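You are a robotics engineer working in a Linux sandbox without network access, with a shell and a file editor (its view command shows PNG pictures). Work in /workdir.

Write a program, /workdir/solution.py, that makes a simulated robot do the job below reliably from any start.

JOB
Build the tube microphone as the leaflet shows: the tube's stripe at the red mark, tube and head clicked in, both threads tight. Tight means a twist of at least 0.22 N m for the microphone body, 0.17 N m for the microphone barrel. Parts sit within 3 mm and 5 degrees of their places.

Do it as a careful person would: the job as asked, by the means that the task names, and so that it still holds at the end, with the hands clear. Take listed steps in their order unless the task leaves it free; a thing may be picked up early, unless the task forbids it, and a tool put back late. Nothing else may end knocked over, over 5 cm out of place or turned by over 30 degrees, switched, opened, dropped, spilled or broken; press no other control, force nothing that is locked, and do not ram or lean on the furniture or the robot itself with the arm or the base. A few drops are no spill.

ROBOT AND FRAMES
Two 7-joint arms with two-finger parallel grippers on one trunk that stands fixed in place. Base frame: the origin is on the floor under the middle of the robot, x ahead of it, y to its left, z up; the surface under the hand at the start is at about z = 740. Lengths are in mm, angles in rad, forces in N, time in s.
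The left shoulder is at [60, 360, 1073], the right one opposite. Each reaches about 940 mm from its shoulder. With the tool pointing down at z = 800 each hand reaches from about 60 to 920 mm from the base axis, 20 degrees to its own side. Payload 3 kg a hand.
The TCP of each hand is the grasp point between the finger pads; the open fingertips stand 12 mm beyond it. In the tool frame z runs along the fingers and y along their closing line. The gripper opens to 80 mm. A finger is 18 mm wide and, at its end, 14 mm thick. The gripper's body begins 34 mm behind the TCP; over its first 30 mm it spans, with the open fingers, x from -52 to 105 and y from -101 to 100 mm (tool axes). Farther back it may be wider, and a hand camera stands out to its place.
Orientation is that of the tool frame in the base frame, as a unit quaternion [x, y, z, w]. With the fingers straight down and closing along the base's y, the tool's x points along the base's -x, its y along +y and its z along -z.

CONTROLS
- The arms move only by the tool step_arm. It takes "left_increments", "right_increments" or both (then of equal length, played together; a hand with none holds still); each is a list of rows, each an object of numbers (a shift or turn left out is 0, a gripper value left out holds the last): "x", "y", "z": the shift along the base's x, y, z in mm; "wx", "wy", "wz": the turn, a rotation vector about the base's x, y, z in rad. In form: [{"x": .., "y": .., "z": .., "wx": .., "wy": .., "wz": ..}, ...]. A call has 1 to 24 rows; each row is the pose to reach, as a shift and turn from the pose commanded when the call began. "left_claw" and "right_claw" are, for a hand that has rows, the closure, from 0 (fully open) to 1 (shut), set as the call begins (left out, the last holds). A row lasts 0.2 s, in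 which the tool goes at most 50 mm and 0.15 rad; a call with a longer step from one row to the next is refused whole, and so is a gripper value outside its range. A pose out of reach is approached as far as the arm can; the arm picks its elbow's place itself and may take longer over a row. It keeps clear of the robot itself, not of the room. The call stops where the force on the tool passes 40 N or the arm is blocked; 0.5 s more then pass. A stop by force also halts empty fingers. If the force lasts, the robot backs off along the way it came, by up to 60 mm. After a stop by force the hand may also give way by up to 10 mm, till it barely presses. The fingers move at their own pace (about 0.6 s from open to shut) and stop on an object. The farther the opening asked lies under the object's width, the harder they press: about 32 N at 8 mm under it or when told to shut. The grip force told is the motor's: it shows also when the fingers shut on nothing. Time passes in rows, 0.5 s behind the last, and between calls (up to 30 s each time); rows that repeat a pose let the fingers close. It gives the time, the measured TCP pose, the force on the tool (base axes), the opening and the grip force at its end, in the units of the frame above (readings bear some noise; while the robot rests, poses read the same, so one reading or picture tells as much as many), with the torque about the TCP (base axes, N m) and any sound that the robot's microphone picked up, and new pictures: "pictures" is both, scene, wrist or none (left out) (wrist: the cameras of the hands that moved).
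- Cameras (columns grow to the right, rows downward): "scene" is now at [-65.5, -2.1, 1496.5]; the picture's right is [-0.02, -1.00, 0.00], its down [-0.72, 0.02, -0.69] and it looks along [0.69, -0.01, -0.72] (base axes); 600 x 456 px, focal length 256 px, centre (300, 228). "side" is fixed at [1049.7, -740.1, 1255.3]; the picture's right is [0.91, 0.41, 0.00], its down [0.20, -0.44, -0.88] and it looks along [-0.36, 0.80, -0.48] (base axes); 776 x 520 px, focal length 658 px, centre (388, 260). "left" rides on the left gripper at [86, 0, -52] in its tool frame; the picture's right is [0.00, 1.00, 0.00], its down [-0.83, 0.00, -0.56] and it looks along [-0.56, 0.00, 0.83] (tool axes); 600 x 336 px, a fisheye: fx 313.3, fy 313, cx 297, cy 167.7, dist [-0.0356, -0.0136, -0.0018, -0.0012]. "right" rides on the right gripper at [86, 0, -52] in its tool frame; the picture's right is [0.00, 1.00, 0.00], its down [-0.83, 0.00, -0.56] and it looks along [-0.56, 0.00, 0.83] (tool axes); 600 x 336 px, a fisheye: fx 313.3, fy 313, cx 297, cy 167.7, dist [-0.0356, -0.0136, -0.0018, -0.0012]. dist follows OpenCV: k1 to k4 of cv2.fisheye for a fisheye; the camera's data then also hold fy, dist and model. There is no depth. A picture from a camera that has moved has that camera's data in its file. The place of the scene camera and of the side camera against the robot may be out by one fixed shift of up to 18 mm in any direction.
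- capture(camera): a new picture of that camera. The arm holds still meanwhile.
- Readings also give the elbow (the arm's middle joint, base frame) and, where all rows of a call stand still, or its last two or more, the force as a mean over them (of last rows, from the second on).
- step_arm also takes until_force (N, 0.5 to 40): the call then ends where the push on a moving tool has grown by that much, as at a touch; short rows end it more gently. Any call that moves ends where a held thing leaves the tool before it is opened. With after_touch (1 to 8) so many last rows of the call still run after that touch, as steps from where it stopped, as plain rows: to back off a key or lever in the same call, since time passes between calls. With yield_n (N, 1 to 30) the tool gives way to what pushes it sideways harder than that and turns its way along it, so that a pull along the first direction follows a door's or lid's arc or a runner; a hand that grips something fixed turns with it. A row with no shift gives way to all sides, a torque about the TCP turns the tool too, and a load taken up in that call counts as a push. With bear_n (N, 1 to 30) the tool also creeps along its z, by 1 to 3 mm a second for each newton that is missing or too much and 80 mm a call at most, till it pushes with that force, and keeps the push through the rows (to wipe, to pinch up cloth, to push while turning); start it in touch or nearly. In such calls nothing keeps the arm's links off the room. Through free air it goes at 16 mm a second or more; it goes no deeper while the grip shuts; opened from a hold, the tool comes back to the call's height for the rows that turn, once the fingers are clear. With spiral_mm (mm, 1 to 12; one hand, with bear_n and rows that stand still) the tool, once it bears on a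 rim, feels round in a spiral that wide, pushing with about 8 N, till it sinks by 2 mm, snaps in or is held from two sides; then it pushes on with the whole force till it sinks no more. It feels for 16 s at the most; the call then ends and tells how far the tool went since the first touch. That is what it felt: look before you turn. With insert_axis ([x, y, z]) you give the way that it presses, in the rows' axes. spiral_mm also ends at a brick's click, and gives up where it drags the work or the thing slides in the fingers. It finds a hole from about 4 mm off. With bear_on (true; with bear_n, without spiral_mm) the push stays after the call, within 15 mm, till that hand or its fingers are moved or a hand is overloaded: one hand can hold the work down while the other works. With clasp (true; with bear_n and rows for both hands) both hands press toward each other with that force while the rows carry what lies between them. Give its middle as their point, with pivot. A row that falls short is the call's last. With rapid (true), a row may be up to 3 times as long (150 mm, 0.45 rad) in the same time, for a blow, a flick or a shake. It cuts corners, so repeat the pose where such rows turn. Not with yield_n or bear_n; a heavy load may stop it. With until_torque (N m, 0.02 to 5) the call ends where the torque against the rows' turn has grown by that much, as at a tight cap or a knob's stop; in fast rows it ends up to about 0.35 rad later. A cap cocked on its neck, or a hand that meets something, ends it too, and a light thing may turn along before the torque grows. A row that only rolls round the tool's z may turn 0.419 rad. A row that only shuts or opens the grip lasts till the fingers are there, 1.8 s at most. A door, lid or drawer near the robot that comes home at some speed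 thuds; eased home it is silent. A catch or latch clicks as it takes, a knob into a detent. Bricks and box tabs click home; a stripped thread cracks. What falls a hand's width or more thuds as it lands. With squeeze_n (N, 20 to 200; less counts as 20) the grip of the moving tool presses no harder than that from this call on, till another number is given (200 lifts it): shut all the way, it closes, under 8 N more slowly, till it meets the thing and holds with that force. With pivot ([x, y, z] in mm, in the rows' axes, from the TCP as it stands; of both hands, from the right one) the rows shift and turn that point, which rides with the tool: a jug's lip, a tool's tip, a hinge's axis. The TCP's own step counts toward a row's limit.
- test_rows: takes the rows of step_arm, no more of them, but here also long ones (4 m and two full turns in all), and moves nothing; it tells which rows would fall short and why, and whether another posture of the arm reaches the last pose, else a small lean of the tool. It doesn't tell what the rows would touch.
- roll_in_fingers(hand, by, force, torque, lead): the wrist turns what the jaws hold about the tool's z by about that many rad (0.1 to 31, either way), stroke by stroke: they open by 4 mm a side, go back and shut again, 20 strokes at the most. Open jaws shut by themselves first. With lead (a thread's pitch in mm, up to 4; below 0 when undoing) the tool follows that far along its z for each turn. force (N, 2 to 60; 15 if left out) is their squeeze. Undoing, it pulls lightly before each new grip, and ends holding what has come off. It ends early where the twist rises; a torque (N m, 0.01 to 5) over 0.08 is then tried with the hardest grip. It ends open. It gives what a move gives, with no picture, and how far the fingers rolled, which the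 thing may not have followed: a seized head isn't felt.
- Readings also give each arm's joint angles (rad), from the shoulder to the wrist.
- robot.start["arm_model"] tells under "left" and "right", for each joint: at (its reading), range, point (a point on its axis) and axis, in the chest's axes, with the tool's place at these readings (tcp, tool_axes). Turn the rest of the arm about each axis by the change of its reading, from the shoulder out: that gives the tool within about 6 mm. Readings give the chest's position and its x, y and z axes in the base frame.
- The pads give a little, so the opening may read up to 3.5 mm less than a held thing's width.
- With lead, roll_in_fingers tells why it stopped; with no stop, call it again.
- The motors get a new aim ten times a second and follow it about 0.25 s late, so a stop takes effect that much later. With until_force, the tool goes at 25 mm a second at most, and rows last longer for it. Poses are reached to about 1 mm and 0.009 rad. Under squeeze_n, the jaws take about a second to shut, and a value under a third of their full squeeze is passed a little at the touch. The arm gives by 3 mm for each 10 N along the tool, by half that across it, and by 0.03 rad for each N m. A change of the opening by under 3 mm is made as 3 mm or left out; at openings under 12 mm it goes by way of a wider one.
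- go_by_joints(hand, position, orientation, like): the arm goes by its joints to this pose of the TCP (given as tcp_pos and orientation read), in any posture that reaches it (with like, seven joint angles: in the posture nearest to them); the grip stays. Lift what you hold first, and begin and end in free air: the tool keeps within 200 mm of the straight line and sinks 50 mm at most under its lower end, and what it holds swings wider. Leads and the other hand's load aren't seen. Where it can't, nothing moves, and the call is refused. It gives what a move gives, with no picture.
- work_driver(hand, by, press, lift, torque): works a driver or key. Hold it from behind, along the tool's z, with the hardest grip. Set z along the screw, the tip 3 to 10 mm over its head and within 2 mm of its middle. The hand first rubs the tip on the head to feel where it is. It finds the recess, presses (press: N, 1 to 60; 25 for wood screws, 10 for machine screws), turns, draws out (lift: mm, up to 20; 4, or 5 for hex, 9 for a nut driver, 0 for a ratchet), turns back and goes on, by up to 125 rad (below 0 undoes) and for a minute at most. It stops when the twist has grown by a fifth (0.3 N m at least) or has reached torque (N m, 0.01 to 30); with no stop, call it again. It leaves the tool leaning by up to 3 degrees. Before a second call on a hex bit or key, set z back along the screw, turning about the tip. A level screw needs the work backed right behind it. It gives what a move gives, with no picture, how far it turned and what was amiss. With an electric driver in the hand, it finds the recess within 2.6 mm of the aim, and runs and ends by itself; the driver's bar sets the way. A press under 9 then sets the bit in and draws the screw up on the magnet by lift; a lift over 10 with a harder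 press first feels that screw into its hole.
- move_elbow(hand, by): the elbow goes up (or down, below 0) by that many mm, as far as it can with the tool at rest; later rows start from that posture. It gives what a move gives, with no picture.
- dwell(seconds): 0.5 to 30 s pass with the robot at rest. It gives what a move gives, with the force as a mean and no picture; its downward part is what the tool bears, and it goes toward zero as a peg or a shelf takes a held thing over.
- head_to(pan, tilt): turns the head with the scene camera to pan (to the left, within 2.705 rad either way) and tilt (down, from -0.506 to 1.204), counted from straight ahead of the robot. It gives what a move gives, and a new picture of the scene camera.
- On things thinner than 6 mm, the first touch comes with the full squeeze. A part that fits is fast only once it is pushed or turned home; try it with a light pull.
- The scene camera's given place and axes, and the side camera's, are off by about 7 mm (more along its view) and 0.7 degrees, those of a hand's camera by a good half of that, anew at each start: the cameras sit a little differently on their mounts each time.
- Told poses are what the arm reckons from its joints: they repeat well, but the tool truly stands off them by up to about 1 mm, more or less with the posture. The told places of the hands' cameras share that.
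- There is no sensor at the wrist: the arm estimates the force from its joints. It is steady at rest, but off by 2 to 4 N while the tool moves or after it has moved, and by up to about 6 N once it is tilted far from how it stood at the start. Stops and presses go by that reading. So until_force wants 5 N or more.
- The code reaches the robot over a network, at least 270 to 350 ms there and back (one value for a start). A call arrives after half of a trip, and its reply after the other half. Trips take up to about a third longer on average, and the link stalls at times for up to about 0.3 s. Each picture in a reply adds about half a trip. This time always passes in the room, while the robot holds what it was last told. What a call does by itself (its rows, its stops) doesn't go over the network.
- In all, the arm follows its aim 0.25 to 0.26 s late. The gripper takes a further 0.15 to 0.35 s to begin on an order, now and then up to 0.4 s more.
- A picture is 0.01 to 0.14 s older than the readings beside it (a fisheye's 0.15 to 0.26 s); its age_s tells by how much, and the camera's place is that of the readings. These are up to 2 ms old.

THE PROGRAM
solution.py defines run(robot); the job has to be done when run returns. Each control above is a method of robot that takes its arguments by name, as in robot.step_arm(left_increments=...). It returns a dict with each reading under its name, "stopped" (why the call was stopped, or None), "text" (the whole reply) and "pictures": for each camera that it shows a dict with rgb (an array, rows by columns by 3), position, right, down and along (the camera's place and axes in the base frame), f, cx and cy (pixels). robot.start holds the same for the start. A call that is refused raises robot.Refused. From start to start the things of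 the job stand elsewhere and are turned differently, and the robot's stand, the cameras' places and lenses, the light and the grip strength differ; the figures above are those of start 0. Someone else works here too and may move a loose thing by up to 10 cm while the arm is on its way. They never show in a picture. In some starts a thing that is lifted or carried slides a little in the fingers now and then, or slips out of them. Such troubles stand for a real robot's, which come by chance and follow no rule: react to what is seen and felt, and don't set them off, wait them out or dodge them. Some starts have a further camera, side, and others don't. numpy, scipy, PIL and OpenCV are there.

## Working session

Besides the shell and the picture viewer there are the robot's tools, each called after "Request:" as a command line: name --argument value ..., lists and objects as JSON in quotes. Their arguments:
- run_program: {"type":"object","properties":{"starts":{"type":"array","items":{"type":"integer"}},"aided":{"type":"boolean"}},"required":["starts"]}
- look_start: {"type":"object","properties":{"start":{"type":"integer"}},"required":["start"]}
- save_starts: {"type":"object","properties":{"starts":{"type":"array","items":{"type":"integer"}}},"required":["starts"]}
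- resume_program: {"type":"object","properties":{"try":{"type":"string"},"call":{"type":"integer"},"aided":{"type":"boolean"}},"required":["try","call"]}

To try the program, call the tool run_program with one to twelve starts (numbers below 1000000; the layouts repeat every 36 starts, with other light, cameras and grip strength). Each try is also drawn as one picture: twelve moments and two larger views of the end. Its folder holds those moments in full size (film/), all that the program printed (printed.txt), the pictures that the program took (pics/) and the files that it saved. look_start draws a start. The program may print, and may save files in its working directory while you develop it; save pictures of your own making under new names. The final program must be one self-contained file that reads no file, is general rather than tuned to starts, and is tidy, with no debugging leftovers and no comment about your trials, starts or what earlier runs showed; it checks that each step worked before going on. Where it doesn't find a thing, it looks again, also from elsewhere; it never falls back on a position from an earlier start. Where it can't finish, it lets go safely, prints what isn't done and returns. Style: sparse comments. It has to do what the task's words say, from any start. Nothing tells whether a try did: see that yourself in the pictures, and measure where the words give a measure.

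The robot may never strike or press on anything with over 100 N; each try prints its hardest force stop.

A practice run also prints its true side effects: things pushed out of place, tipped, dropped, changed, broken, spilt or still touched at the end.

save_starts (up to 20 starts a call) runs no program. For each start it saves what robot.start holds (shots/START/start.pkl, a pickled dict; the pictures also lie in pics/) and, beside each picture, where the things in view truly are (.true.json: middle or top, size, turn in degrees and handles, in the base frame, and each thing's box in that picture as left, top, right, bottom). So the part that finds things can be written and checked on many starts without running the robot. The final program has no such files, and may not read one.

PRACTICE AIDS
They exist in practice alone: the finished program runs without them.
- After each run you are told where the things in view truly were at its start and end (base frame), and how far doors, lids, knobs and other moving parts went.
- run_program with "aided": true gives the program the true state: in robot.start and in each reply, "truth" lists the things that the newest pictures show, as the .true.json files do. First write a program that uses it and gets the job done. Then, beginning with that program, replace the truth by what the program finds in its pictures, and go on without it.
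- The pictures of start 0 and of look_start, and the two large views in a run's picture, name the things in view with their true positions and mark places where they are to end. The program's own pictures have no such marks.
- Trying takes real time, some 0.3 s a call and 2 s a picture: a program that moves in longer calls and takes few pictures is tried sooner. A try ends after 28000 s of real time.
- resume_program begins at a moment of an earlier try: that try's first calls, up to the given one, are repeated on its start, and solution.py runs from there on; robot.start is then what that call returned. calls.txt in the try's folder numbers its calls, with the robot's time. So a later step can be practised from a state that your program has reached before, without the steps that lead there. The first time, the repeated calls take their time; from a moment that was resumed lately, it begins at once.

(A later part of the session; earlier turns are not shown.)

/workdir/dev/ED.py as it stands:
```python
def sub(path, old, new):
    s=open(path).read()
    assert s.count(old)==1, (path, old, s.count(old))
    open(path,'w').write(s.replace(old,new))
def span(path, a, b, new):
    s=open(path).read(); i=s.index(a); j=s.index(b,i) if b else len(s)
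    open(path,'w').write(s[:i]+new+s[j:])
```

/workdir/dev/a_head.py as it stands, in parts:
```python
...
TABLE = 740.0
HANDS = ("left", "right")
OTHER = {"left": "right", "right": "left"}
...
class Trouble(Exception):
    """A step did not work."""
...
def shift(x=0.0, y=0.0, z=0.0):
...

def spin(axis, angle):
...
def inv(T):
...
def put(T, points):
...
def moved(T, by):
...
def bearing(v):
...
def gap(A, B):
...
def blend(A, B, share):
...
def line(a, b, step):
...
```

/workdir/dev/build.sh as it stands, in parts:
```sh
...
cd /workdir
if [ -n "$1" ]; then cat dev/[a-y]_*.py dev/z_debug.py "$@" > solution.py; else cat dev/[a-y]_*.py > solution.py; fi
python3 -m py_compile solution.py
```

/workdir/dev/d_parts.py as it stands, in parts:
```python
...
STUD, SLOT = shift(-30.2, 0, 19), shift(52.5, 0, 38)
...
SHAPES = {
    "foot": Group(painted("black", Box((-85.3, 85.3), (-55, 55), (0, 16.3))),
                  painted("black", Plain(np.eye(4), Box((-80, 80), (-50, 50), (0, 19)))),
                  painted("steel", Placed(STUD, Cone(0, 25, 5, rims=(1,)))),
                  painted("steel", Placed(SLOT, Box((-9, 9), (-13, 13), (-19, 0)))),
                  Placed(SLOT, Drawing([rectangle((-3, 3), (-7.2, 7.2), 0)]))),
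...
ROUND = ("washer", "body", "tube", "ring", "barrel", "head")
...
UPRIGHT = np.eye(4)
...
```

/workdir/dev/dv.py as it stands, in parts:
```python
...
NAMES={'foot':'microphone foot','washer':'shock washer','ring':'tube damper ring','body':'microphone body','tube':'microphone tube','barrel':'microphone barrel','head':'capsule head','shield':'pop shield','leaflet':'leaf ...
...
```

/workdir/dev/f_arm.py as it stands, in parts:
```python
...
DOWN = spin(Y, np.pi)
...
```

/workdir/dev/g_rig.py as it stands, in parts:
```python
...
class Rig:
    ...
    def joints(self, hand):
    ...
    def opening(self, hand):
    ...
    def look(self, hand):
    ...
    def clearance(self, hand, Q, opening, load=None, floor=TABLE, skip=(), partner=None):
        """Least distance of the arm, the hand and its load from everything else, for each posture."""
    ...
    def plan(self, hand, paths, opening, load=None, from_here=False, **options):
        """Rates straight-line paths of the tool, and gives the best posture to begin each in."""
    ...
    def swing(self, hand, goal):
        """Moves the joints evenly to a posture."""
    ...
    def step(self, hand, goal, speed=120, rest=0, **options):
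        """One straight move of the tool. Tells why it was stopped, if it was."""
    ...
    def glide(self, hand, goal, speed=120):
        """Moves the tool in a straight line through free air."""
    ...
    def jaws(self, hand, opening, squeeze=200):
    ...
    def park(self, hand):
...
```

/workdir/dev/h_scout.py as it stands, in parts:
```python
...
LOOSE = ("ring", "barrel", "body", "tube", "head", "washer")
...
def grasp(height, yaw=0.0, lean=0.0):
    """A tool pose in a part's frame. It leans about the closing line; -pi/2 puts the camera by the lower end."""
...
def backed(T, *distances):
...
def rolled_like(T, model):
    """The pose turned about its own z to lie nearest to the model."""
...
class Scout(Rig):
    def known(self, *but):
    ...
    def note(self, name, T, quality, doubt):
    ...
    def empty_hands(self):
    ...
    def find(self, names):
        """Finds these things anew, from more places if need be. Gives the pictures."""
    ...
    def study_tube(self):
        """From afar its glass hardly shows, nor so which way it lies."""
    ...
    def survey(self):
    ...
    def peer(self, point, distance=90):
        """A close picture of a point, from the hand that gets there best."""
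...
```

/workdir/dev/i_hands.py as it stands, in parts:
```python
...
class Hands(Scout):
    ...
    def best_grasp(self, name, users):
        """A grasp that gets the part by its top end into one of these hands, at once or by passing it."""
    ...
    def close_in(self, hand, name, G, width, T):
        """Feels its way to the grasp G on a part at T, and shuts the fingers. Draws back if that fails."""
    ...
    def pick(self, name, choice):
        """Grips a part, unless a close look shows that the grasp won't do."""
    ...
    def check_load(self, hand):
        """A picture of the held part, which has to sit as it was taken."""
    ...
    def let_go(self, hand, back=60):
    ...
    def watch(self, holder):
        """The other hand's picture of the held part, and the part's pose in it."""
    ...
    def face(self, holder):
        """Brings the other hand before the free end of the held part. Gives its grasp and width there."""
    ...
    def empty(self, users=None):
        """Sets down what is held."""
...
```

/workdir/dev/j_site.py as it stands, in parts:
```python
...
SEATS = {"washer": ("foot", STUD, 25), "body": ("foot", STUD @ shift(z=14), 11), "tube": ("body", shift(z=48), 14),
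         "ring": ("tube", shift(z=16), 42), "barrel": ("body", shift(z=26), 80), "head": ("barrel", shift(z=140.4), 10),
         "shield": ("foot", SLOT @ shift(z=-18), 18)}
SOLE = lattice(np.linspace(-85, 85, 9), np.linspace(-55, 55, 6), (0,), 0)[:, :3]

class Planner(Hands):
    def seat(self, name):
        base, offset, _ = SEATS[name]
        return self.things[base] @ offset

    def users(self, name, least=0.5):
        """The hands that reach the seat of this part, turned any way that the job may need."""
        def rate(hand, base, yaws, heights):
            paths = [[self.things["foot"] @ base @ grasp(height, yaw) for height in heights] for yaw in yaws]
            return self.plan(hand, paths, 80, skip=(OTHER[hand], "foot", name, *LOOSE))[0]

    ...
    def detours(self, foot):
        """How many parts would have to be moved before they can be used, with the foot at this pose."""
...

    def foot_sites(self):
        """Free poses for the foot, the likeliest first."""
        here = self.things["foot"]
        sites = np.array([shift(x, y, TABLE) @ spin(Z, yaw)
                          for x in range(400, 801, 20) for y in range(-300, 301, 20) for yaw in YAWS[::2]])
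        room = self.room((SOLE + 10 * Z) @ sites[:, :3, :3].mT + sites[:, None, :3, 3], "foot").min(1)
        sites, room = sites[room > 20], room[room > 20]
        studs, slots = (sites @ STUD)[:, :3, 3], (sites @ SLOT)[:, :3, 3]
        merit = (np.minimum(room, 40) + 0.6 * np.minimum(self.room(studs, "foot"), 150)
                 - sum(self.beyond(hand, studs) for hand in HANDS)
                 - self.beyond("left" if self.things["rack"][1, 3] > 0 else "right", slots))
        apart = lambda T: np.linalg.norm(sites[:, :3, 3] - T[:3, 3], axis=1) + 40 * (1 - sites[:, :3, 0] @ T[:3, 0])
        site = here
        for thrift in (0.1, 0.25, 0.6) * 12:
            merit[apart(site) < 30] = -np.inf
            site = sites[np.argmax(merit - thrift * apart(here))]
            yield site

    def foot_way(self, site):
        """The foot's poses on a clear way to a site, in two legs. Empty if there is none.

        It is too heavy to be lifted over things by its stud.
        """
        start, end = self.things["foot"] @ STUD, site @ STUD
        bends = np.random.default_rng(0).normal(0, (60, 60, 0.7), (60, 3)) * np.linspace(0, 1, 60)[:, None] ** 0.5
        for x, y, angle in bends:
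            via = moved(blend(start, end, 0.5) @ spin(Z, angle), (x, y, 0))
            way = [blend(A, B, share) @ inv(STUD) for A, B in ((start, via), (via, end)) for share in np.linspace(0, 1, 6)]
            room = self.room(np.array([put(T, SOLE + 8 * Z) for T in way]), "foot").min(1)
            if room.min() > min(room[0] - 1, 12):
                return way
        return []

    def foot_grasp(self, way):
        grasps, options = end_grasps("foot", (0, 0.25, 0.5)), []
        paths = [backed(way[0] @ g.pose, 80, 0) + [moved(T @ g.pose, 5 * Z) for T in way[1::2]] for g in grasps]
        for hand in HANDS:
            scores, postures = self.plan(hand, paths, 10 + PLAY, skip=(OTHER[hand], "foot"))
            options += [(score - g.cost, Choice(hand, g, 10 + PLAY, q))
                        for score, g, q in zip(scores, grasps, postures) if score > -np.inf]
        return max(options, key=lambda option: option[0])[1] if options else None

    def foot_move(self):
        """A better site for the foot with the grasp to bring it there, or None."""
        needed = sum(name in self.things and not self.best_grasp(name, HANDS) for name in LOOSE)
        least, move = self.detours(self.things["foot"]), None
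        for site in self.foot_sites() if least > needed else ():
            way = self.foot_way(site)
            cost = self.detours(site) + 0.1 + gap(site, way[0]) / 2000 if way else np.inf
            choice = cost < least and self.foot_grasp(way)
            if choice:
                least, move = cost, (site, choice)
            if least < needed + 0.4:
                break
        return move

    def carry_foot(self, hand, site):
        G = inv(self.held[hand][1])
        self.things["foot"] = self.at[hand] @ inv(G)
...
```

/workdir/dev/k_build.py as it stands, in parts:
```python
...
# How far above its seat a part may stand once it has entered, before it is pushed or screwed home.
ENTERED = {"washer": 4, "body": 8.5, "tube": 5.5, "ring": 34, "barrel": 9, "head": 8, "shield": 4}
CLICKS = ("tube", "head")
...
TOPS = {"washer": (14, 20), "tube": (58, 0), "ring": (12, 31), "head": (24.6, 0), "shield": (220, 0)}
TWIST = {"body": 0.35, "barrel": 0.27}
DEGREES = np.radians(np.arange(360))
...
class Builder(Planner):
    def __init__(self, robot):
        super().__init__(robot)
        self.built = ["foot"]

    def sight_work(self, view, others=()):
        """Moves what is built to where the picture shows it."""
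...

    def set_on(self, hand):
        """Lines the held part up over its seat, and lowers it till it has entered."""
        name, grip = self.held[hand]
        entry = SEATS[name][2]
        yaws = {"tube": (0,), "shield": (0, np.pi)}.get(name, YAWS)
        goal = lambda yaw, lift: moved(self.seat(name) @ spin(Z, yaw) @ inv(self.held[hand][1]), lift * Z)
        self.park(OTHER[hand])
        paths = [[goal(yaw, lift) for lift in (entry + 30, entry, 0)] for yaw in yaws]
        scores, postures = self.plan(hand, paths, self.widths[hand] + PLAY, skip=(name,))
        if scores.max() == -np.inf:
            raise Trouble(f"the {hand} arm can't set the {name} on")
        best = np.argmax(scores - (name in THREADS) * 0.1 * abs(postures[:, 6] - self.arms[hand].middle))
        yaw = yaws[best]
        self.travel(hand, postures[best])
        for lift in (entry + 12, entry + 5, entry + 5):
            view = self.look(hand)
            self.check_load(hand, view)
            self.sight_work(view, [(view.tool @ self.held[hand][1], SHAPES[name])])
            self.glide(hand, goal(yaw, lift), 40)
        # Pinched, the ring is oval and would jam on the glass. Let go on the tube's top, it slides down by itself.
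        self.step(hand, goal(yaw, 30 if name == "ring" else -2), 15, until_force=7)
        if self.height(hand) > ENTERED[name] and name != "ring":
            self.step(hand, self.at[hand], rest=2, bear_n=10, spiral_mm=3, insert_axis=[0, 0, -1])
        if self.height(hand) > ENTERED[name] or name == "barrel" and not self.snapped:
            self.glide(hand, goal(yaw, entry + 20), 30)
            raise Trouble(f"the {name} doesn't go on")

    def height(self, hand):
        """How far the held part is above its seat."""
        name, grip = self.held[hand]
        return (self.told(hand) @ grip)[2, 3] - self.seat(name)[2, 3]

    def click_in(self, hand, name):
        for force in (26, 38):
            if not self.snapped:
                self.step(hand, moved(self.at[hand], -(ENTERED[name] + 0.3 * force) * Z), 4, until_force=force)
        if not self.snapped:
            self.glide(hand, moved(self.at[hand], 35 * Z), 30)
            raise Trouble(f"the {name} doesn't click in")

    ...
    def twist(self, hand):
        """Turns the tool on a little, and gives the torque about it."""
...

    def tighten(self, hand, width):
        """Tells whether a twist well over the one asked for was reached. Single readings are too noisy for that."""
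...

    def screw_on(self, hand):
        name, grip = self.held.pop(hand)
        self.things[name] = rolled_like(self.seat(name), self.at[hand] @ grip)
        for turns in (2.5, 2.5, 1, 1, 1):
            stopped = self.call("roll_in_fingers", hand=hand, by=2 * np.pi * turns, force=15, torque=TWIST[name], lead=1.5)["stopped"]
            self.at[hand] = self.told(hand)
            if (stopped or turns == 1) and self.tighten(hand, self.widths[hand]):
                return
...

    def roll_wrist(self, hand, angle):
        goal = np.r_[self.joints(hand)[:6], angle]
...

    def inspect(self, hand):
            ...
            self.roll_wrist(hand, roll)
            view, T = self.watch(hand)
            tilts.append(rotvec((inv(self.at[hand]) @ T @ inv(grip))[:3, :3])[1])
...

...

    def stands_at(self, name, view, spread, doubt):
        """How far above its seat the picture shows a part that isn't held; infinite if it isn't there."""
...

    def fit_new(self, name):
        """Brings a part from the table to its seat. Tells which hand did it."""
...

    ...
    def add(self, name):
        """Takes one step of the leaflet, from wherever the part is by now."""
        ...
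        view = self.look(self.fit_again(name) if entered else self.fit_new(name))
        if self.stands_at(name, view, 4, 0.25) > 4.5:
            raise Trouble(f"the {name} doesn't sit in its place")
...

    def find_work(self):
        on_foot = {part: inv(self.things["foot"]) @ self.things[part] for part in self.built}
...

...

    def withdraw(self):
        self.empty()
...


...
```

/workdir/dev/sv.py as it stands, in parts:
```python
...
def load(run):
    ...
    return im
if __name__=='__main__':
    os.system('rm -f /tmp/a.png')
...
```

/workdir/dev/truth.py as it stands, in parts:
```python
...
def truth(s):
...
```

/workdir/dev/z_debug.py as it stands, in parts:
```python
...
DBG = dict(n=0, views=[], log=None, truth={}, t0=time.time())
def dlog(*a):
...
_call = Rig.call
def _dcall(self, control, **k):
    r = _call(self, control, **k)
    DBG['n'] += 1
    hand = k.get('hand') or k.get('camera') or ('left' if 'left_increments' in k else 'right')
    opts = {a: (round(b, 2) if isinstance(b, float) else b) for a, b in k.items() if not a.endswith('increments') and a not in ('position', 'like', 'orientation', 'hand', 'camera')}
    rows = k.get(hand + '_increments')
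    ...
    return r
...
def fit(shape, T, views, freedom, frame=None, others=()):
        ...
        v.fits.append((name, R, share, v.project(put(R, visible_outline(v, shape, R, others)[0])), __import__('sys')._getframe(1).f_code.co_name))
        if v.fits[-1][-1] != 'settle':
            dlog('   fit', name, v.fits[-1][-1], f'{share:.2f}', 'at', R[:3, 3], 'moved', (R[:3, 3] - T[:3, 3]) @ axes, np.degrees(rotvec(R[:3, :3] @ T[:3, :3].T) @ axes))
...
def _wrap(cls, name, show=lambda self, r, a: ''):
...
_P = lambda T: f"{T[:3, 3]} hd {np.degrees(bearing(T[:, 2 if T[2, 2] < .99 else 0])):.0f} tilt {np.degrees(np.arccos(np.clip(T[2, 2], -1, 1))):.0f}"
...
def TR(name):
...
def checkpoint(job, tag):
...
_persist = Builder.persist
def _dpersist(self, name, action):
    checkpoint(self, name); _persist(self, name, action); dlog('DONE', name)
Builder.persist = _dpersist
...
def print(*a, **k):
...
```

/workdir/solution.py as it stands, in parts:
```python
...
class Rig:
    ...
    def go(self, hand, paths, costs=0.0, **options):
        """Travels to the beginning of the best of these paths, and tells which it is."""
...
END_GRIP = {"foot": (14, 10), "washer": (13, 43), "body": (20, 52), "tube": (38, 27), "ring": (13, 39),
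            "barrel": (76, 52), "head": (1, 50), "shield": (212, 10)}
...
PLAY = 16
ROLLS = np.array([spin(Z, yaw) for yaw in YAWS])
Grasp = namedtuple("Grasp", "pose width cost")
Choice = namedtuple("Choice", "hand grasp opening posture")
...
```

```bash
cd /workdir/dev; python3 - <<'E'
from ED import *
f='j_site.py'
sub(f,'"ring": ("tube", shift(z=16), 42)','"ring": ("tube", shift(z=16), 42)')
sub(f,'''

class Planner(Hands):''','''LEANS = (0, -0.25, 0.25, -0.5, 0.5)
BLOCK_GRASPS = [Grasp(SLOT @ grasp(5 * abs(lean) - 4, yaw, lean), width, 1.5 * abs(lean) + (26 - width) / 20)
                for yaw, width in zip(YAWS[::6], (26, 18, 26, 18)) for lean in LEANS]
STUD_GRASPS = [Grasp(STUD @ grasp(14 + 6 * abs(lean), yaw, lean), 10, 1.5 * abs(lean) + abs(np.cos(yaw)))
               for yaw in YAWS for lean in LEANS]
LIFT = 3


class Planner(Hands):''')
sub(f,'''    def foot_sites(self):''','''    def foot_sites(self, yaws):''')
sub(f,'''shift(x, y, TABLE) @ spin(Z, yaw)
                          for x in range(400, 801, 20) for y in range(-300, 301, 20) for yaw in YAWS[::2]])''','''shift(x, y, TABLE) @ spin(Z, bearing(here[:, 0]) + yaw)
                          for x in range(400, 801, 20) for y in range(-300, 301, 20) for yaw in yaws])''')
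span(f,'    def foot_way','','''    def foot_way(self, site):
        """The poses in which the foot slides to a site, clear of everything. Empty if there is no such way."""
        start = self.things["foot"]
        bends = np.random.default_rng(0).normal(0, (60, 60, 0.7), (60, 3)) * np.linspace(0, 1, 60)[:, None] ** 0.5
        for x, y, angle in bends:
            via = moved(blend(start, site, 0.5) @ spin(Z, angle), (x, y, 0))
            way = [start, *(blend(A, B, k / 5) for A, B in ((start, via), (via, site)) for k in range(1, 6))]
            room = self.room(np.array([put(T, SOLE + 8 * Z) for T in way]), "foot").min(1)
            if room.min() > min(room[0] - 1, 12):
                return way
        return []

    def foot_grasp(self, grasps, way):
        options = []
        paths = [backed(way[0] @ g.pose, 80, 0) + [T @ g.pose for T in way[2::2]] + backed(way[-1] @ g.pose, 60) for g in grasps]
        for hand in HANDS:
            scores, postures = self.plan(hand, paths, 26 + PLAY, skip=(OTHER[hand], "foot"))
            options += [(Choice(hand, g, g.width + PLAY, q), score - g.cost)
                        for score, g, q in zip(scores, grasps, postures) if score > -np.inf]
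        return max(options, key=second)[0] if options else None

    def foot_move(self):
        """A better site for the foot with the grasp to bring it there, or None. The round stud can't turn it."""
        here = self.things["foot"]
        needed = sum(name in self.things and not self.best_grasp(name, HANDS) for name in LOOSE)
        least, move = self.detours(here), None
        for grasps, yaws in ((BLOCK_GRASPS, YAWS[::2]), (STUD_GRASPS, (0,))):
            if least <= needed or move or not self.foot_grasp(grasps, [here]):
                continue
            for site in self.foot_sites(yaws):
                way = self.foot_way(site)
                cost = self.detours(site) + 0.1 + gap(site, here) / 2000 if way else np.inf
                choice = cost < least and self.foot_grasp(grasps, way)
                if choice:
                    least, move = cost, (site, choice)
                if least < needed + 0.4:
                    break
        return move

    def slide_foot(self, hand, site):
        G = inv(self.held[hand][1])
        self.things["foot"] = self.at[hand] @ inv(G)
        try:
            for T in self.foot_way(site)[1:]:
                stopped = self.step(hand, moved(T @ G, LIFT * Z), 60)
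                self.things["foot"] = T
                if stopped:
                    raise Trouble(stopped)
        finally:
            self.held.pop(hand, None)
            self.jaws(hand, self.widths[hand] + PLAY)
            self.let_go(hand, 60)
        self.sight_work(self.look(hand), pivot=shift(*G[:3, 3]))

    def place_foot(self):
        """Brings the foot to where the hands can build on it."""
        for _ in range(4):
            move = self.foot_move()
            if not move:
                return
            site, choice = move
            self.empty()
            if self.pick("foot", choice):
                self.slide_foot(choice.hand, site)
''')

f='k_build.py'
span(f,'''    def __init__(self, robot):''','''    def set_on(''','')
sub(f,'"ring": 34,','"ring": 9,')
sub(f,'''TWIST = {''','''RING_DROP = 30  # pinched, the ring is oval and would jam on the glass; let go this high, it slides down by itself
TWIST = {''')
span(f,'''            view = self.look(hand)
            self.check_load(hand, view)''','''    def height(''','''            view = self.check_load(hand)
            self.sight_work(view, [(view.tool @ self.held[hand][1], SHAPES[name])])
            self.glide(hand, goal(yaw, lift), 40)
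        self.step(hand, goal(yaw, RING_DROP if name == "ring" else -2), 15, until_force=7)
        highest = RING_DROP + 4 if name == "ring" else ENTERED[name]
        if self.height(hand) > highest and name != "ring":
            self.step(hand, self.at[hand], rest=2, bear_n=10, spiral_mm=3, insert_axis=[0, 0, -1])
        if self.height(hand) > highest or name == "barrel" and not self.snapped:
            self.glide(hand, goal(yaw, entry + 20), 30)
            raise Trouble(f"the {name} doesn't go on")

''')
sub(f,'''        for force in (26, 38):
            if not self.snapped:
                self.step(hand, moved(self.at[hand], -(ENTERED[name] + 0.3 * force) * Z), 4, until_force=force)''','''        for force, speed in ((24, 4), (31, 4), (37, 4), (40, 15)):
            if not self.snapped:
                self.step(hand, moved(self.at[hand], -(ENTERED[name] + 0.3 * force) * Z), speed, until_force=force)''')
span(f,'''    def tighten(''','''    def screw_on(''','''    def tighten(self, hand, squeeze):
        """Tells whether a twist well over the one asked for was reached. Single readings are too noisy for that."""
        arm = self.arms[hand]
        back = min(arm.side * (self.joints(hand)[6] - arm.middle) + 1.2, 0)
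        self.glide(hand, rolled_like(shift(*self.at[hand][:3, 3]) @ DOWN, self.at[hand]) @ spin(Z, back))
        idle, twists = np.mean([self.twist(hand) for _ in range(5)]), [0] * 6
        self.jaws(hand, 0, squeeze)
        tight = False
        while not tight and len(twists) < 30:
            twists.append(self.twist(hand) - idle)
            tight = min(twists[-2:]) > 0.5 or np.mean(twists[-3:]) > 0.43 or np.mean(twists[-6:]) > 0.36
        self.jaws(hand, self.widths[hand] + PLAY)
        return tight

''')
sub(f,'''        for turns in (2.5, 2.5, 1, 1, 1):''','''        for turns, squeeze in ((2.5, 25), (2.5, 25), (1, 32), (1, 200), (1, 25)):  # a harder grip shakes the reading''')
sub(f,'self.tighten(hand, self.widths[hand]):','self.tighten(hand, squeeze):')
span(f,'''    def roll_wrist(''','''            view, T = self.watch(hand)''','''    def roll_range(self, hand):
        """The least and the greatest angle that the wrist has room to roll to."""
        arm, q = self.arms[hand], self.joints(hand)
        Q = line(np.r_[q[:6], arm.low[6] + 0.15], np.r_[q[:6], arm.high[6] - 0.15], 0.1)
        blocked = Q[self.clearance(hand, Q, self.opening(hand), self.held[hand]) < 0, 6]
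        return max(blocked[blocked < q[6]] + 0.1, default=Q[0, 6]), min(blocked[blocked > q[6]] - 0.1, default=Q[-1, 6])

    def inspect(self, hand):
        """Turns the held part before the other hand's camera, to learn its tilt and where the tube's stripe is."""
        if gap(*self.at.values()) > 200:
            self.face(hand)
        else:
            self.check_load(hand)
        (name, grip), now = self.held[hand], self.joints(hand)[6]
        near, far = sorted(self.roll_range(hand), key=lambda end: abs(end - now))
        tilts, weights, profiles = [], [], []
        for roll in np.linspace(near, far, 9) if name == "tube" else [np.clip(far, now - np.pi / 2, now + np.pi / 2)]:
            self.swing(hand, np.r_[self.joints(hand)[:6], roll])
''')
span(f,'''    def stands_at(''','''    def fit_new(''','''    def stands_at(self, name, view, doubt):
        """How far above its seat the picture shows a part that isn't held; infinite if it hasn't entered."""
        self.sight_work(view)
        seat = rolled_like(self.seat(name), self.things.get(name, UPRIGHT)) if name in ROUND else self.seat(name)
        T, share = max((fit(SHAPES[name], moved(seat, lift * Z), [view], (1, 1, 1.5, 0.01, 0.01, 1e-4), others=self.known(name))
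                        for lift in (0, 4, 8)), key=second)
        height = T[2, 3] - seat[2, 3]
        return height if height > -4 and self.note(name, T, share, doubt) else np.inf

''')
sub(f,'self.stands_at(name, view, 4, 0.25) > 4.5','self.stands_at(name, view, 0.25) > 4.5')
span(f,'''    def find_work(''','''    def withdraw(''','''    def find_work(self, *others):
        last = self.things["foot"]
        on_foot = {part: inv(last) @ self.things[part] for part in self.built}
        self.find(["foot", *others])
        foot = self.things.setdefault("foot", last)
        self.things.update({part: foot @ T for part, T in on_foot.items()})

    def on_seat(self, name):
        view = self.peer(put(self.seat(name), END_GRIP[name][0] * Z), 70)
        return self.stands_at(name, view, 0.25 if name == "washer" else 0.45) < np.inf

    def pluck_ring(self):
        """Feels for a ring that is cocked on the tube's top, and lifts it off. Tells whether it was there."""
        hand, width = self.users("ring")[0], END_GRIP["ring"][1]
        tools = [self.seat("ring") @ grasp(RING_DROP + 9, yaw) for yaw in YAWS]
        self.park(OTHER[hand])
        self.jaws(hand, 60)
        k = self.go(hand, [backed(T, 70, 0) for T in tools], skip=("ring",))
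        self.sight_work(self.look(hand))
        try:
            self.close_in(hand, "ring", grasp(END_GRIP["ring"][0]), width, moved(self.seat("ring"), (RING_DROP - 4) * Z) @ ROLLS[k])
        except Trouble:
            return False
        self.things.pop("ring", None)
        self.makeshift = True
        self.glide(hand, moved(self.at[hand], 45 * Z), 20)
        return True

    def regroup(self, name, doubt_foot):
        """Finds out where things are after a step that failed."""
        last = [*self.at.values(), *([self.things[name]] if name in self.things else [])]
        by_seat = name in SEATS and min(np.hypot(*(T - self.seat(name))[:2, 3]) for T in last) < 40
        for hand in self.empty_hands():
            path = backed(self.at[hand], 0, 50)
            if self.at[hand][2, 3] < TABLE + 150 and self.plan(hand, [path[1:]], self.opening(hand), from_here=True)[0][0] > -np.inf:
                self.glide(hand, path[1])
            if self.held:
                self.park(hand)
        if name == "foot":
            return self.find_work(*LOOSE)
        if doubt_foot:
            self.find_work()
            if name == "washer":
                self.place_foot()
        if self.held or by_seat and (self.on_seat(name) or name == "ring" and self.pluck_ring()):
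            return
        self.find(["rack", "shield"] if name == "shield" else [part for part in LOOSE if part not in self.built])
        if "tube" not in self.built:
            self.study_tube()
        if name not in self.things and not by_seat and not self.on_seat(name) and name == "ring":
            self.pluck_ring()

    def persist(self, name, action, attempts):
        """Repeats a step till it has worked. Tells whether it has."""
        trouble = None
        for attempt in range(attempts):
            self.whim = 0.3 if trouble else 0.0
            try:
                if trouble:
                    self.regroup(name, isinstance(trouble, FootMoved) or attempt == 3)
                action()
                return True
            except Trouble as caught:
                trouble = caught
                print(f"Trouble with the {name}: {trouble}.")
        return False

    def build(self):
        self.survey()
        self.persist("foot", self.place_foot, 4)
        for name in SEATS:
            if not self.persist(name, lambda: self.add(name), 8):
                raise Trouble(f"the {name} couldn't be put in place")

''')
f='z_debug.py'
sub(f,'''    r = _call(self, control, **k)
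''','''    try: r = _call(self, control, **k)
    except Refusal as e:
        dlog('REFUSED', e, k.get('hand'), np.array(k.get('like', 0)), 'from', self.joints(k.get('hand', 'left'))); DBG['refused'] = DBG.get('refused', 0) + 1; raise
''')
sub(f,'''def _dpersist(self, name, action):
    checkpoint(self, name); _persist(self, name, action); dlog('DONE', name)''','''def _dpersist(self, name, *a):
    checkpoint(self, name); r = _persist(self, name, *a); dlog('DONE', name, r, TR(name)); return r
_wrap(Scout, 'sight_work', lambda s, r, a: f"{_P(s.things['foot'])} {TR('foot')}")
_wrap(Hands, 'has_swung', lambda s, r, a: f"{r} {s.held[a[0]][0]} at {inv(s.held[a[0]][1])[:3, 3]} z {s.held[a[0]][1][:3, 2]} {TR(s.held[a[0]][0])}")
_wrap(Builder, 'pluck_ring', lambda s, r, a: r)''')
sub(f,"if v.fits[-1][-1] != 'settle':","if v.fits[-1][-1] != 'settle' and (v.fits[-1][-1] != '<lambda>' or freedom[4] + freedom[5] < 0.05):")
sub(f,"'like', 'orientation', 'hand', 'camera')}","'like', 'orientation', 'hand', 'camera') and (a, b) != ('squeeze_n', 200)}")
E
grep -n '\["stopped"\]' [a-y]_*.py; sed -n '/def fit_new/,/def find_work/p' k_build.py
```

```text
g_rig.py:155:                                orientation=Rotation.from_matrix(T[:3, :3]).as_quat().tolist())["stopped"]
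g_rig.py:196:            stopped = self.call("step_arm", **{f"{hand}_increments": rows}, **options)["stopped"]
k_build.py:120:            stopped = self.call("roll_in_fingers", hand=hand, by=2 * np.pi * turns, force=15, torque=TWIST[name], lead=1.5)["stopped"]
    def fit_new(self, name):
        """Brings a part from the table to its seat. Tells which hand did it."""
        hand = self.take(name, self.users(name))
        if name in SIDE_GRIP and name in ROUND:
            self.inspect(hand)
        self.set_on(hand)
        if name in THREADS:
            self.screw_on(hand)
        elif name in CLICKS:
            self.click_in(hand, name)
        elif name != "ring":
            self.step(hand, moved(self.at[hand], -8 * Z), 8, until_force=10)
        self.let_go(hand)
        return hand

    def fit_again(self, name):
        """Drives home a part that has entered its seat. Tells which hand did it."""
        if name not in THREADS:
            return self.tamp(name)
        choice = self.best_grasp(name, HANDS)
        if not choice or not self.pick(name, choice):
            raise Trouble(f"no hand can take hold of the {name} again")
        self.screw_on(choice.hand)
        self.let_go(choice.hand)
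        return choice.hand

    def add(self, name):
        """Takes one step of the leaflet, from wherever the part is by now."""
        if name == "barrel" and not self.snapped:  # the tube was heard to come out
            self.empty()
            self.tamp("tube")
        entered = name in self.things and gap(self.things[name], self.seat(name)) < ENTERED[name]
        view = self.look(self.fit_again(name) if entered else self.fit_new(name))
        if self.stands_at(name, view, 0.25) > 4.5:
            raise Trouble(f"the {name} doesn't sit in its place")
        if name == "body":
            self.find_mark(view)
        if name == "barrel":
            self.snapped = False  # from here on the sounds are the head's
        if name == "shield" and not self.snapped:
            self.tamp("head")
        self.built.append(name)

    def find_work(self, *others):
```

```bash
cd /workdir/dev; python3 - <<'E'
from ED import *
span('k_build.py','    def pluck_ring','    def regroup','''    def pluck_ring(self):
        """Feels for a ring that is cocked on the tube's top, and lifts it off. Tells whether it was there."""
        hand, (height, width) = self.users("ring")[0], END_GRIP["ring"]
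        places = lambda: moved(self.seat("ring"), (RING_DROP - 4) * Z) @ ROLLS
        self.things.pop("ring", None)
        self.park(OTHER[hand])
        self.jaws(hand, 60)
        best = self.go(hand, [backed(T @ grasp(height), 70, 0) for T in places()])
        self.sight_work(self.look(hand))
        try:
            self.close_in(hand, "ring", grasp(height), width, places()[best])
        except Trouble:
            return False
        self.makeshift = True
        self.glide(hand, moved(self.at[hand], 45 * Z), 20)
        return True

''')
E
cat > Tstand.py <<'E'
exec(open('sv.py').read().split("if __name__")[0])
NM=NAMES
order=list(SEATS)
for run in sys.argv[1:]:
    V=load(run)
    for n,v in V.items():
        f=[f for f in v.fits if f[4]=='stands_at']
        if not f: continue
        name=f[0][0]
        j=Builder.__new__(Builder); j.things=dict(v.things); j.built=['foot']+order[:order.index(name)]
        sh=[]
        _n=Scout.note
        def note(self,nm,T,q,d): sh.append((q,T)); return _n(self,nm,T,q,d)
        Scout.note=note
        try:
            h=j.stands_at(name,v,0.25); t=v.truth.get(NM[name]); s=f"{run[-3:]} {n} {name:7s} h {h:5.1f} share {sh[-1][0] if sh else -1:.2f} true z {t and t['centre'][2]} tilt {t and t['tilt']}"
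            if name!='shield':
                j.built.append(name); nxt=order[order.index(name)+1]; j.things.pop(nxt,None); sh.clear()
                h=j.stands_at(nxt,v,0.25); s+=f"   | absent {nxt} {h:5.1f} {sh[-1][0] if sh else -1:.2f}"
            print(s)
        except Trouble as e: print(run[-3:],n,name,e)
        Scout.note=_n
E
(python3 Tstand.py 020_start1{08,10,11,13} 022_start1{44,45} > /tmp/s1.txt &  python3 Tstand.py 022_start1{47,48,50,51,52} > /tmp/s2.txt; wait); cat /tmp/s1.txt /tmp/s2.txt | sort -k3,3 -s
```

```text
108 382 barrel  h   1.4 share 0.77 true z 851.0 tilt 0   | absent head   inf 0.18
110 319 barrel  h   1.9 share 0.75 true z 851.0 tilt 0   | absent head   inf 0.17
147 336 barrel  h   1.4 share 0.77 true z 851.0 tilt 0   | absent head   inf 0.13
108 191 body    h   0.3 share 0.74 true z 797.0 tilt 0   | absent tube   inf 0.18
110 154 body    h   0.2 share 0.71 true z 797.0 tilt 0   | absent tube   inf 0.14
147 180 body    h   0.1 share 0.75 true z 797.0 tilt 0   | absent tube   inf 0.17
148 112 body    h  -0.3 share 0.70 true z 797.0 tilt 0   | absent tube   inf 0.16
108 403 head    h   inf share 0.12 true z 760.0 tilt 67   | absent shield   inf 0.11
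108 449 head    h   inf share 0.15 true z 760.0 tilt 67   | absent shield   0.2 0.26
108 496 head    h   inf share 0.17 true z 760.0 tilt 67   | absent shield   inf 0.20
108 543 head    h   inf share 0.15 true z 760.0 tilt 67   | absent shield   inf 0.23
108 590 head    h   inf share 0.15 true z 760.0 tilt 67   | absent shield   inf 0.25
108 696 head    h  -1.1 share 0.92 true z 928.0 tilt 0   | absent shield   inf 0.13
147 391 head    h  -0.5 share 0.90 true z 928.0 tilt 1   | absent shield   inf 0.25
108 299 ring    h   6.2 share 0.77 true z 845.0 tilt 0   | absent barrel  -0.7 0.30
108 301 ring    h   6.2 share 0.75 true z 845.0 tilt 0   | absent barrel  -1.0 0.29
108 316 ring    h   3.7 share 0.74 true z 845.0 tilt 0   | absent barrel  -2.3 0.29
110 252 ring    h  -0.7 share 0.75 true z 844.0 tilt 0   | absent barrel   0.8 0.27
147 271 ring    h  -0.4 share 0.79 true z 844.0 tilt 0   | absent barrel  -0.1 0.28
108 722 shield  h   0.4 share 0.85 true z 871.0 tilt 0
147 418 shield  h   2.8 share 0.77 true z 871.0 tilt 0
108 263 tube    h   0.1 share 0.85 true z 843.0 tilt 0   | absent ring  -1.6 0.33
110 224 tube    h   0.4 share 0.71 true z 843.0 tilt 0   | absent ring   7.6 0.29
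147 246 tube    h   0.2 share 0.79 true z 843.0 tilt 0   | absent ring  -3.0 0.34
108 153 washer  h   2.1 share 0.71 true z 766.0 tilt 0   | absent body   inf 0.20
110 58 washer  h   2.7 share 0.72 true z 766.0 tilt 0   | absent body   inf 0.10
110 61 washer  h   3.0 share 0.76 true z 766.0 tilt 0   | absent body   inf 0.13
110 94 washer  h   2.9 share 0.80 true z 766.0 tilt 0   | absent body   5.1 0.37
110 109 washer  h   2.6 share 0.74 true z 766.0 tilt 0   | absent body  -0.2 0.34
147 143 washer  h   2.0 share 0.78 true z 766.0 tilt 0   | absent body  -1.9 0.38
148 73 washer  h   2.1 share 0.76 true z 766.0 tilt 0   | absent body   inf 0.13Traceback (most recent call last):
  File "/workdir/dev/Tstand.py", line 19, in <module>
    h=j.stands_at(nxt,v,0.25); s+=f"   | absent {nxt} {h:5.1f} {sh[-1][0] if sh else -1:.2f}"
  File "/workdir/dev/k_build.py", line 171, in stands_at
    self.sight_work(view)
    ~~~~~~~~~~~~~~~^^^^^^
  File "/workdir/dev/h_scout.py", line 126, in sight_work
    work = Group(*[Placed(inv(foot) @ self.things[name], solid) for name in self.built for solid in SHAPES[name].solids])
                                      ~~~~~~~~~~~^^^^^^
KeyError: 'tube'
Traceback (most recent call last):
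  File "/workdir/dev/Tstand.py", line 19, in <module>
    h=j.stands_at(nxt,v,0.25); s+=f"   | absent {nxt} {h:5.1f} {sh[-1][0] if sh else -1:.2f}"
  File "/workdir/dev/k_build.py", line 171, in stands_at
    self.sight_work(view)
    ~~~~~~~~~~~~~~~^^^^^^
  File "/workdir/dev/h_scout.py", line 126, in sight_work
    work = Group(*[Placed(inv(foot) @ self.things[name], solid) for name in self.built for solid in SHAPES[name].solids])
                                      ~~~~~~~~~~~^^^^^^
KeyError: 'head'
```

```bash
cd /workdir/dev; sed -i "s/            if name!='shield':/            if name!='shield' and name in j.things:/; s/except Trouble as e/except Exception as e/" Tstand.py; (python3 Tstand.py 020_start1{11,13} 022_start1{44,45} > /tmp/s1.txt &  python3 Tstand.py 022_start1{48,50,51,52} > /tmp/s2.txt; wait); cat /tmp/s1.txt /tmp/s2.txt | sort -k3,3 -s
```

```text
111 336 barrel  h   1.0 share 0.70 true z 851.0 tilt 0   | absent head   inf 0.18
113 266 barrel  h   0.7 share 0.75 true z 851.0 tilt 0   | absent head   inf 0.21
144 369 barrel  h   0.2 share 0.75 true z 851.0 tilt 0   | absent head   inf 0.17
145 537 barrel  h   0.8 share 0.75 true z 851.0 tilt 0   | absent head   inf 0.11
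148 398 barrel  h   0.4 share 0.76 true z 851.0 tilt 0   | absent head   inf 0.16
150 281 barrel  h  -0.3 share 0.75 true z 851.0 tilt 0   | absent head   inf 0.17
151 277 barrel  h   1.4 share 0.78 true z 851.0 tilt 0   | absent head   inf 0.21
152 477 barrel  h   0.5 share 0.76 true z 851.0 tilt 0   | absent head   inf 0.17
111 185 body    h  -0.2 share 0.69 true z 797.0 tilt 0   | absent tube   inf 0.17
113 100 body    h   0.3 share 0.74 true z 797.0 tilt 0   | absent tube   inf 0.17
144 204 body    h   0.2 share 0.74 true z 797.0 tilt 0   | absent tube   inf 0.09
145 247 body    h   0.7 share 0.76 true z 797.0 tilt 0   | absent tube   inf 0.12
145 271 body    h   0.3 share 0.73 true z 797.0 tilt 0   | absent tube   inf 0.14
148 112 body    h  -0.3 share 0.70 true z 797.0 tilt 0   | absent tube   inf 0.16
150 100 body    h   0.5 share 0.66 true z 797.0 tilt 0   | absent tube   inf 0.12
151 96 body    h   0.1 share 0.73 true z 797.0 tilt 0   | absent tube   inf 0.06
152 133 body    h   1.0 share 0.79 true z 797.0 tilt 0   | absent tube   inf 0.24
152 156 body    h   0.7 share 0.70 true z 797.0 tilt 0   | absent tube   inf 0.23
111 391 head    h  -1.2 share 0.81 true z 928.0 tilt 1   | absent shield   inf 0.18
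111 393 head    h  -1.1 share 0.79 true z 928.0 tilt 1   | absent shield   inf 0.16
111 406 head    h  -1.5 share 0.80 true z 928.0 tilt 1   | absent shield   inf 0.09
113 284 head    h   inf share 0.09 true z 765.0 tilt 90   | absent shield   inf 0.10
113 386 head    h  -0.8 share 0.91 true z 928.0 tilt 0   | absent shield   inf 0.07
144 449 head    h  -2.1 share 0.86 true z 928.0 tilt 1   | absent shield   inf 0.23
145 586 head    h  -1.9 share 0.83 true z 928.0 tilt 1   | absent shield   inf 0.16
148 455 head    h  -2.1 share 0.86 true z 928.0 tilt 1   | absent shield   inf 0.06
150 332 head    h  -0.7 share 0.83 true z 928.0 tilt 2   | absent shield   inf 0.25
151 378 head    h  -2.3 share 0.91 true z 928.0 tilt 1   | absent shield   inf 0.12
152 528 head    h  -1.1 share 0.86 true z 928.0 tilt 1   | absent shield  -1.1 0.31
111 275 ring    h  -0.1 share 0.86 true z 844.0 tilt 0   | absent barrel   inf 0.23
113 204 ring    h   1.0 share 0.78 true z 844.0 tilt 0   | absent barrel   2.6 0.37
144 301 ring    h  -0.0 share 0.71 true z 844.0 tilt 0   | absent barrel   inf 0.24
145 369 ring    h   2.5 share 0.41 true z 870.0 tilt 19   | absent barrel  -1.3 0.34
145 371 ring    h  10.5 share 0.38 true z 870.0 tilt 19   | absent barrel   inf 0.25
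145 464 ring    h   6.2 share 0.28 true z 870.0 tilt 19   | absent barrel   2.1 0.28
145 472 ring    h  -2.5 share 0.37 true z 870.0 tilt 19   | absent barrel   inf 0.24
148 336 ring    h   5.4 share 0.78 true z 844.0 tilt 0   | absent barrel  -0.7 0.25
150 217 ring    h   2.7 share 0.69 true z 844.0 tilt 0   | absent barrel  -0.1 0.25
151 187 ring    h   0.7 share 0.84 true z 844.0 tilt 0   | absent barrel  -0.9 0.27
152 396 ring    h   2.2 share 0.34 true z 908.0 tilt 0   | absent barrel   1.0 0.29
152 404 ring    h   2.5 share 0.79 true z 845.0 tilt 0   | absent barrel   1.8 0.28
111 432 shield  h   3.5 share 0.86 true z 871.0 tilt 0
113 411 shield  h   0.7 share 0.66 true z 871.0 tilt 0
144 474 shield  h   0.4 share 0.81 true z 871.0 tilt 0
145 614 shield  h   0.2 share 0.85 true z 871.0 tilt 0
148 483 shield  h  -0.0 share 0.86 true z 871.0 tilt 0
150 417 shield  h  -0.3 share 0.82 true z 871.0 tilt 0
152 571 shield  h   2.5 share 0.79 true z 871.0 tilt 0
111 249 tube    h  -0.1 share 0.74 true z 843.0 tilt 0   | absent ring   2.1 0.39
113 164 tube    h   3.0 share 0.69 true z 843.0 tilt 0   | absent ring  -1.5 0.38
144 276 tube    h  -0.5 share 0.85 true z 843.0 tilt 0   | absent ring   4.8 0.33
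145 337 tube    h   0.5 share 0.46 true z 843.0 tilt 0   | absent ring   7.3 0.25
148 218 tube    h   inf share 0.14 true z 756.0 tilt 96
148 306 tube    h  -0.3 share 0.75 true z 843.0 tilt 0   | absent ring   4.4 0.33
150 193 tube    h  -0.1 share 0.66 true z 843.0 tilt 0   | absent ring  -1.5 0.28
151 163 tube    h  -0.4 share 0.77 true z 843.0 tilt 0   | absent ring  -2.6 0.33
152 369 tube    h   0.3 share 0.68 true z 843.0 tilt 0   | absent ring  -1.6 0.40
111 140 washer  h   2.0 share 0.67 true z 766.0 tilt 0   | absent body   inf 0.19
113 53 washer  h   2.0 share 0.62 true z 766.0 tilt 0   | absent body   inf 0.24
144 158 washer  h   2.3 share 0.79 true z 766.0 tilt 0   | absent body   inf 0.17
144 166 washer  h   2.2 share 0.83 true z 766.0 tilt 0   | absent body   inf 0.15
145 135 washer  h   2.4 share 0.64 true z 766.0 tilt 0   | absent body   inf 0.18
148 73 washer  h   2.1 share 0.76 true z 766.0 tilt 0   | absent body   inf 0.13
150 63 washer  h   2.4 share 0.83 true z 766.0 tilt 0   | absent body   inf 0.07
151 54 washer  h   2.7 share 0.79 true z 766.0 tilt 0   | absent body   inf 0.12
152 51 washer  h   2.9 share 0.66 true z 766.0 tilt 0   | absent body  -1.2 0.35
```

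```bash
cd /workdir/dev; awk -F'[][]' '$2>=380 && $2<=404' ../runs/022_start152/log.txt | sed -E 's/ +/ /g' | cut -c1-250
```

```text
[380] t809 step_arm right [0. 0. 0. 0. 0. 0.] {} -> [ 751.5 -114.1 792.8] F [-1.5 0.8 -0.4] M [-0.1 -0.18 0.08] w 54.6 0.0 
[381] t810 step_arm right [ 0. 0. -15. 0. 0. 0.] {} -> [ 751.5 -113.8 778. ] F [-0.3 1.1 -0.6] M [-0.13 -0.14 0.08] w 54.6 0.0 
[382] t812 step_arm right [ 0. 0. -25. 0. 0. 0.] {'until_force': 12} -> [ 752.2 -113.7 753.6] F [-3.3 -0.6 0.7] M [-0.08 -0.21 0.17] w 54.6 0.0 
[383] t814 step_arm right [0. 0. 0. 0. 0. 0.] {'right_claw': 0.56} -> [ 751.6 -114.6 753.6] F [-2.4 -2.1 1.5] M [-0.07 -0.25 0.1 ] w 35.8 3.8 
[384] t815 step_arm right [ 0. 0. 25. 0. 0. 0.] {} -> [ 751.2 -114.6 776.7] F [-1. 0. -1.] M [ 0.01 -0.16 -0.07] w 35.5 3.6 
[385] t817 go_by_joints right {} -> [ 751.2 -114.9 826. ] F [-1.5 -0.4 -0.9] M [-0.15 -0.2 0.1 ] w 35.8 3.8 
[386] t818 go_by_joints right {} -> [ 653.8 -114.7 890.1] F [-1. -0.2 -0.7] M [ 0.04 -0.09 0.06] w 35.4 3.1 
[387] t820 go_by_joints right {} -> [ 528.2 -139.5 923.1] F [-0.6 0. -1.4] M [ 0.03 -0.21 0.05] w 35.6 2.9 
[388] t820 capture right {} -> [ 528.2 -139.5 923.1] F [-0.6 0. -1.4] M [ 0.03 -0.21 0.05] w 35.6 2.9 
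[388] fit ring <genexpr> 0.30 at [ 528.29 -140.67 906.53] moved [1.39 0.08 3.72] [-0. -0. 0.]
[388] fit ring <genexpr> 0.56 at [ 528.38 -137.8 904.3 ] moved [-1.47 -0.03 5.96] [-0. -0.96 0. ]
[388] fit group sight_work 0.77 at [ 506.09 -118.66 740.28] moved [-1.78 -0.29 -0.07] [-0. 0. 0.13]
[389] t823 step_arm right [ -1.86 -1.37 -12.39 -0.02 -0. 0.01] {} -> [ 526.3 -140.9 910.9] F [-0.1 0.3 -1.5] M [-0.06 -0.03 0.05] w 35.6 3.5 
[390] t823 capture right {} -> [ 526.3 -140.9 910.9] F [-0.1 0.3 -1.5] M [-0.06 -0.03 0.05] w 35.6 3.5 
[390] fit ring <genexpr> 0.42 at [ 526.7 -139.58 891.33] moved [ 0.08 -0.02 0.77] [-0. -0. 0.]
[390] fit ring <genexpr> 0.45 at [ 526.75 -137.97 890.18] moved [-1.56 -0.09 1.89] [ 0. -1.1 0. ]
[390] fit group sight_work 0.77 at [ 506.54 -118.4 740.28] moved [ 0.45 0.26 -0. ] [0. 0. 0.06]
[391] t825 step_arm right [ 0.33 0.33 -6.45 0. 0. -0. ] {} -> [ 526.6 -140.8 904.3] F [-0.4 0. -2. ] M [ 0.02 -0.05 0.16] w 35.5 3.2 
[392] t825 capture right {} -> [ 526.6 -140.8 904.3] F [-0.4 0. -2. ] M [ 0.02 -0.05 0.16] w 35.5 3.2 
[392] fit ring <genexpr> 0.42 at [ 526.5 -139.62 884.73] moved [0.03 0.07 0.2 ] [-0. 0. -0.]
[392] fit ring <genexpr> 0.40 at [ 526.62 -137.47 883.33] moved [-2.14 -0.08 1.57] [ 0. -1.13 0. ]
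[392] fit group sight_work 0.75 at [ 506.36 -118.38 740.33] moved [-0.18 0.02 0.05] [0. 0. 0.01]
[393] t827 step_arm right [ 0.35 0.38 0.2 0. 0. -0. ] {} -> [ 526.6 -140.8 904.3] F [-0.5 0. -2.1] M [ 0.03 -0.05 0.15] w 35.2 1.8 
[394] t828 step_arm right [ 0. 0. -17. 0. 0. 0.] {'until_force': 7} -> [ 526.6 -140. 902.1] F [-1.5 0.3 -1.6] M [ 0.06 -0.14 0.14] w 35.2 1.9 stopped in row 1 (right hand): the held thing left the tool; 
[394] PRINT Trouble with the ring: the ring has slipped out of the fingers.
[395] t830 go_by_joints right {} -> [ 526.5 -139.8 921.2] F [ 0. 0.3 -2.5] M [0.08 0.04 0.08] w 35.2 2.4 
[396] t830 capture right {} -> [ 526.5 -139.8 921.2] F [ 0. 0.3 -2.5] M [0.08 0.04 0.08] w 35.2 2.4 
[396] fit group sight_work 0.77 at [ 506.44 -118.51 740.25] moved [ 0.07 -0.13 -0.07] [-0. 0. -0.02]
[396] fit ring stands_at 0.47 at [ 526.58 -139.81 806.18] moved [ -0.3 -0.44 -31.67] [ 0.02 0.01 -0. ]
[396] stands_at ring -31.7 TRUE ring [527.0, -142.0, 908.0] yaw 180.0 tilt 0 z [902.0, 914.0]
[397] t832 step_arm right [0. 0. 0. 0. 0. 0.] {'right_claw': 0.61} -> [ 526.6 -139.8 921.1] F [-0.2 0.5 -2.3] M [0.07 0.02 0.08] w 31.7 5.0 
[398] t834 go_by_joints right {} -> [ 526.7 -140. 946.6] F [-1.3 0.6 -2.9] M [ 0.01 -0.13 -0.01] w 31.7 5.1 
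[399] t834 capture right {} -> [ 526.7 -140. 946.6] F [-1.3 0.6 -2.9] M [ 0.01 -0.13 -0.01] w 31.7 5.1 
[399] fit group sight_work 0.84 at [ 506.38 -118.44 740.13] moved [-0.05 0.07 -0.12] [-0. 0. -0.07]
[400] t836 step_arm right [ 0.04 0.29 -42.75 0. 0. 0. ] {} -> [ 526. -139.5 903.3] F [-1.3 -0.7 -0.6] M [ 0.01 -0.17 0.19] w 31.7 4.8 
[401] t840 step_arm right [ -0. -0.02 -47. 0. 0. 0. ] {'until_force': 10} -> [ 527.2 -139. 858.4] F [-0.7 1.9 3.9] M [-0.04 -0.1 0.2 ] w 37.0 22.2 
[402] t842 step_arm right [ 0.01 0.03 55. 0. 0. 0. ] {} -> [ 526.5 -139.8 911.6] F [-0.6 0.3 -2. ] M [-0.1 -0.1 -0.08] w 37.0 22.2 heard: pop
[403] t844 step_arm right [0. 0. 0. 0. 0. 0.] {'right_claw': 0.0} -> [ 526.4 -139.9 911.5] F [-1. 0.5 -2. ] M [-0.12 -0.14 -0.08] w 80.0 0.0 
[404] t844 capture right {} -> [ 526.4 -139.9 911.5] F [-1. 0.5 -2. ] M [-0.12 -0.14 -0.08] w 80.0 0.0 
[404] fit group sight_work 0.74 at [ 506.35 -118.54 740.06] moved [-0.03 -0.1 -0.07] [-0. 0. 0.04]
[404] fit ring stands_at 0.77 at [ 527.72 -140.08 839.58] moved [ 0.93 -0.67 1.92] [-0.07 0.12 0. ]
[404] stands_at ring 1.9 TRUE ring [528.0, -141.0, 845.0] yaw 170.0 tilt 0 z [839.0, 851.0]
[404] DONE ring
[404] CHECKPOINT barrel
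```

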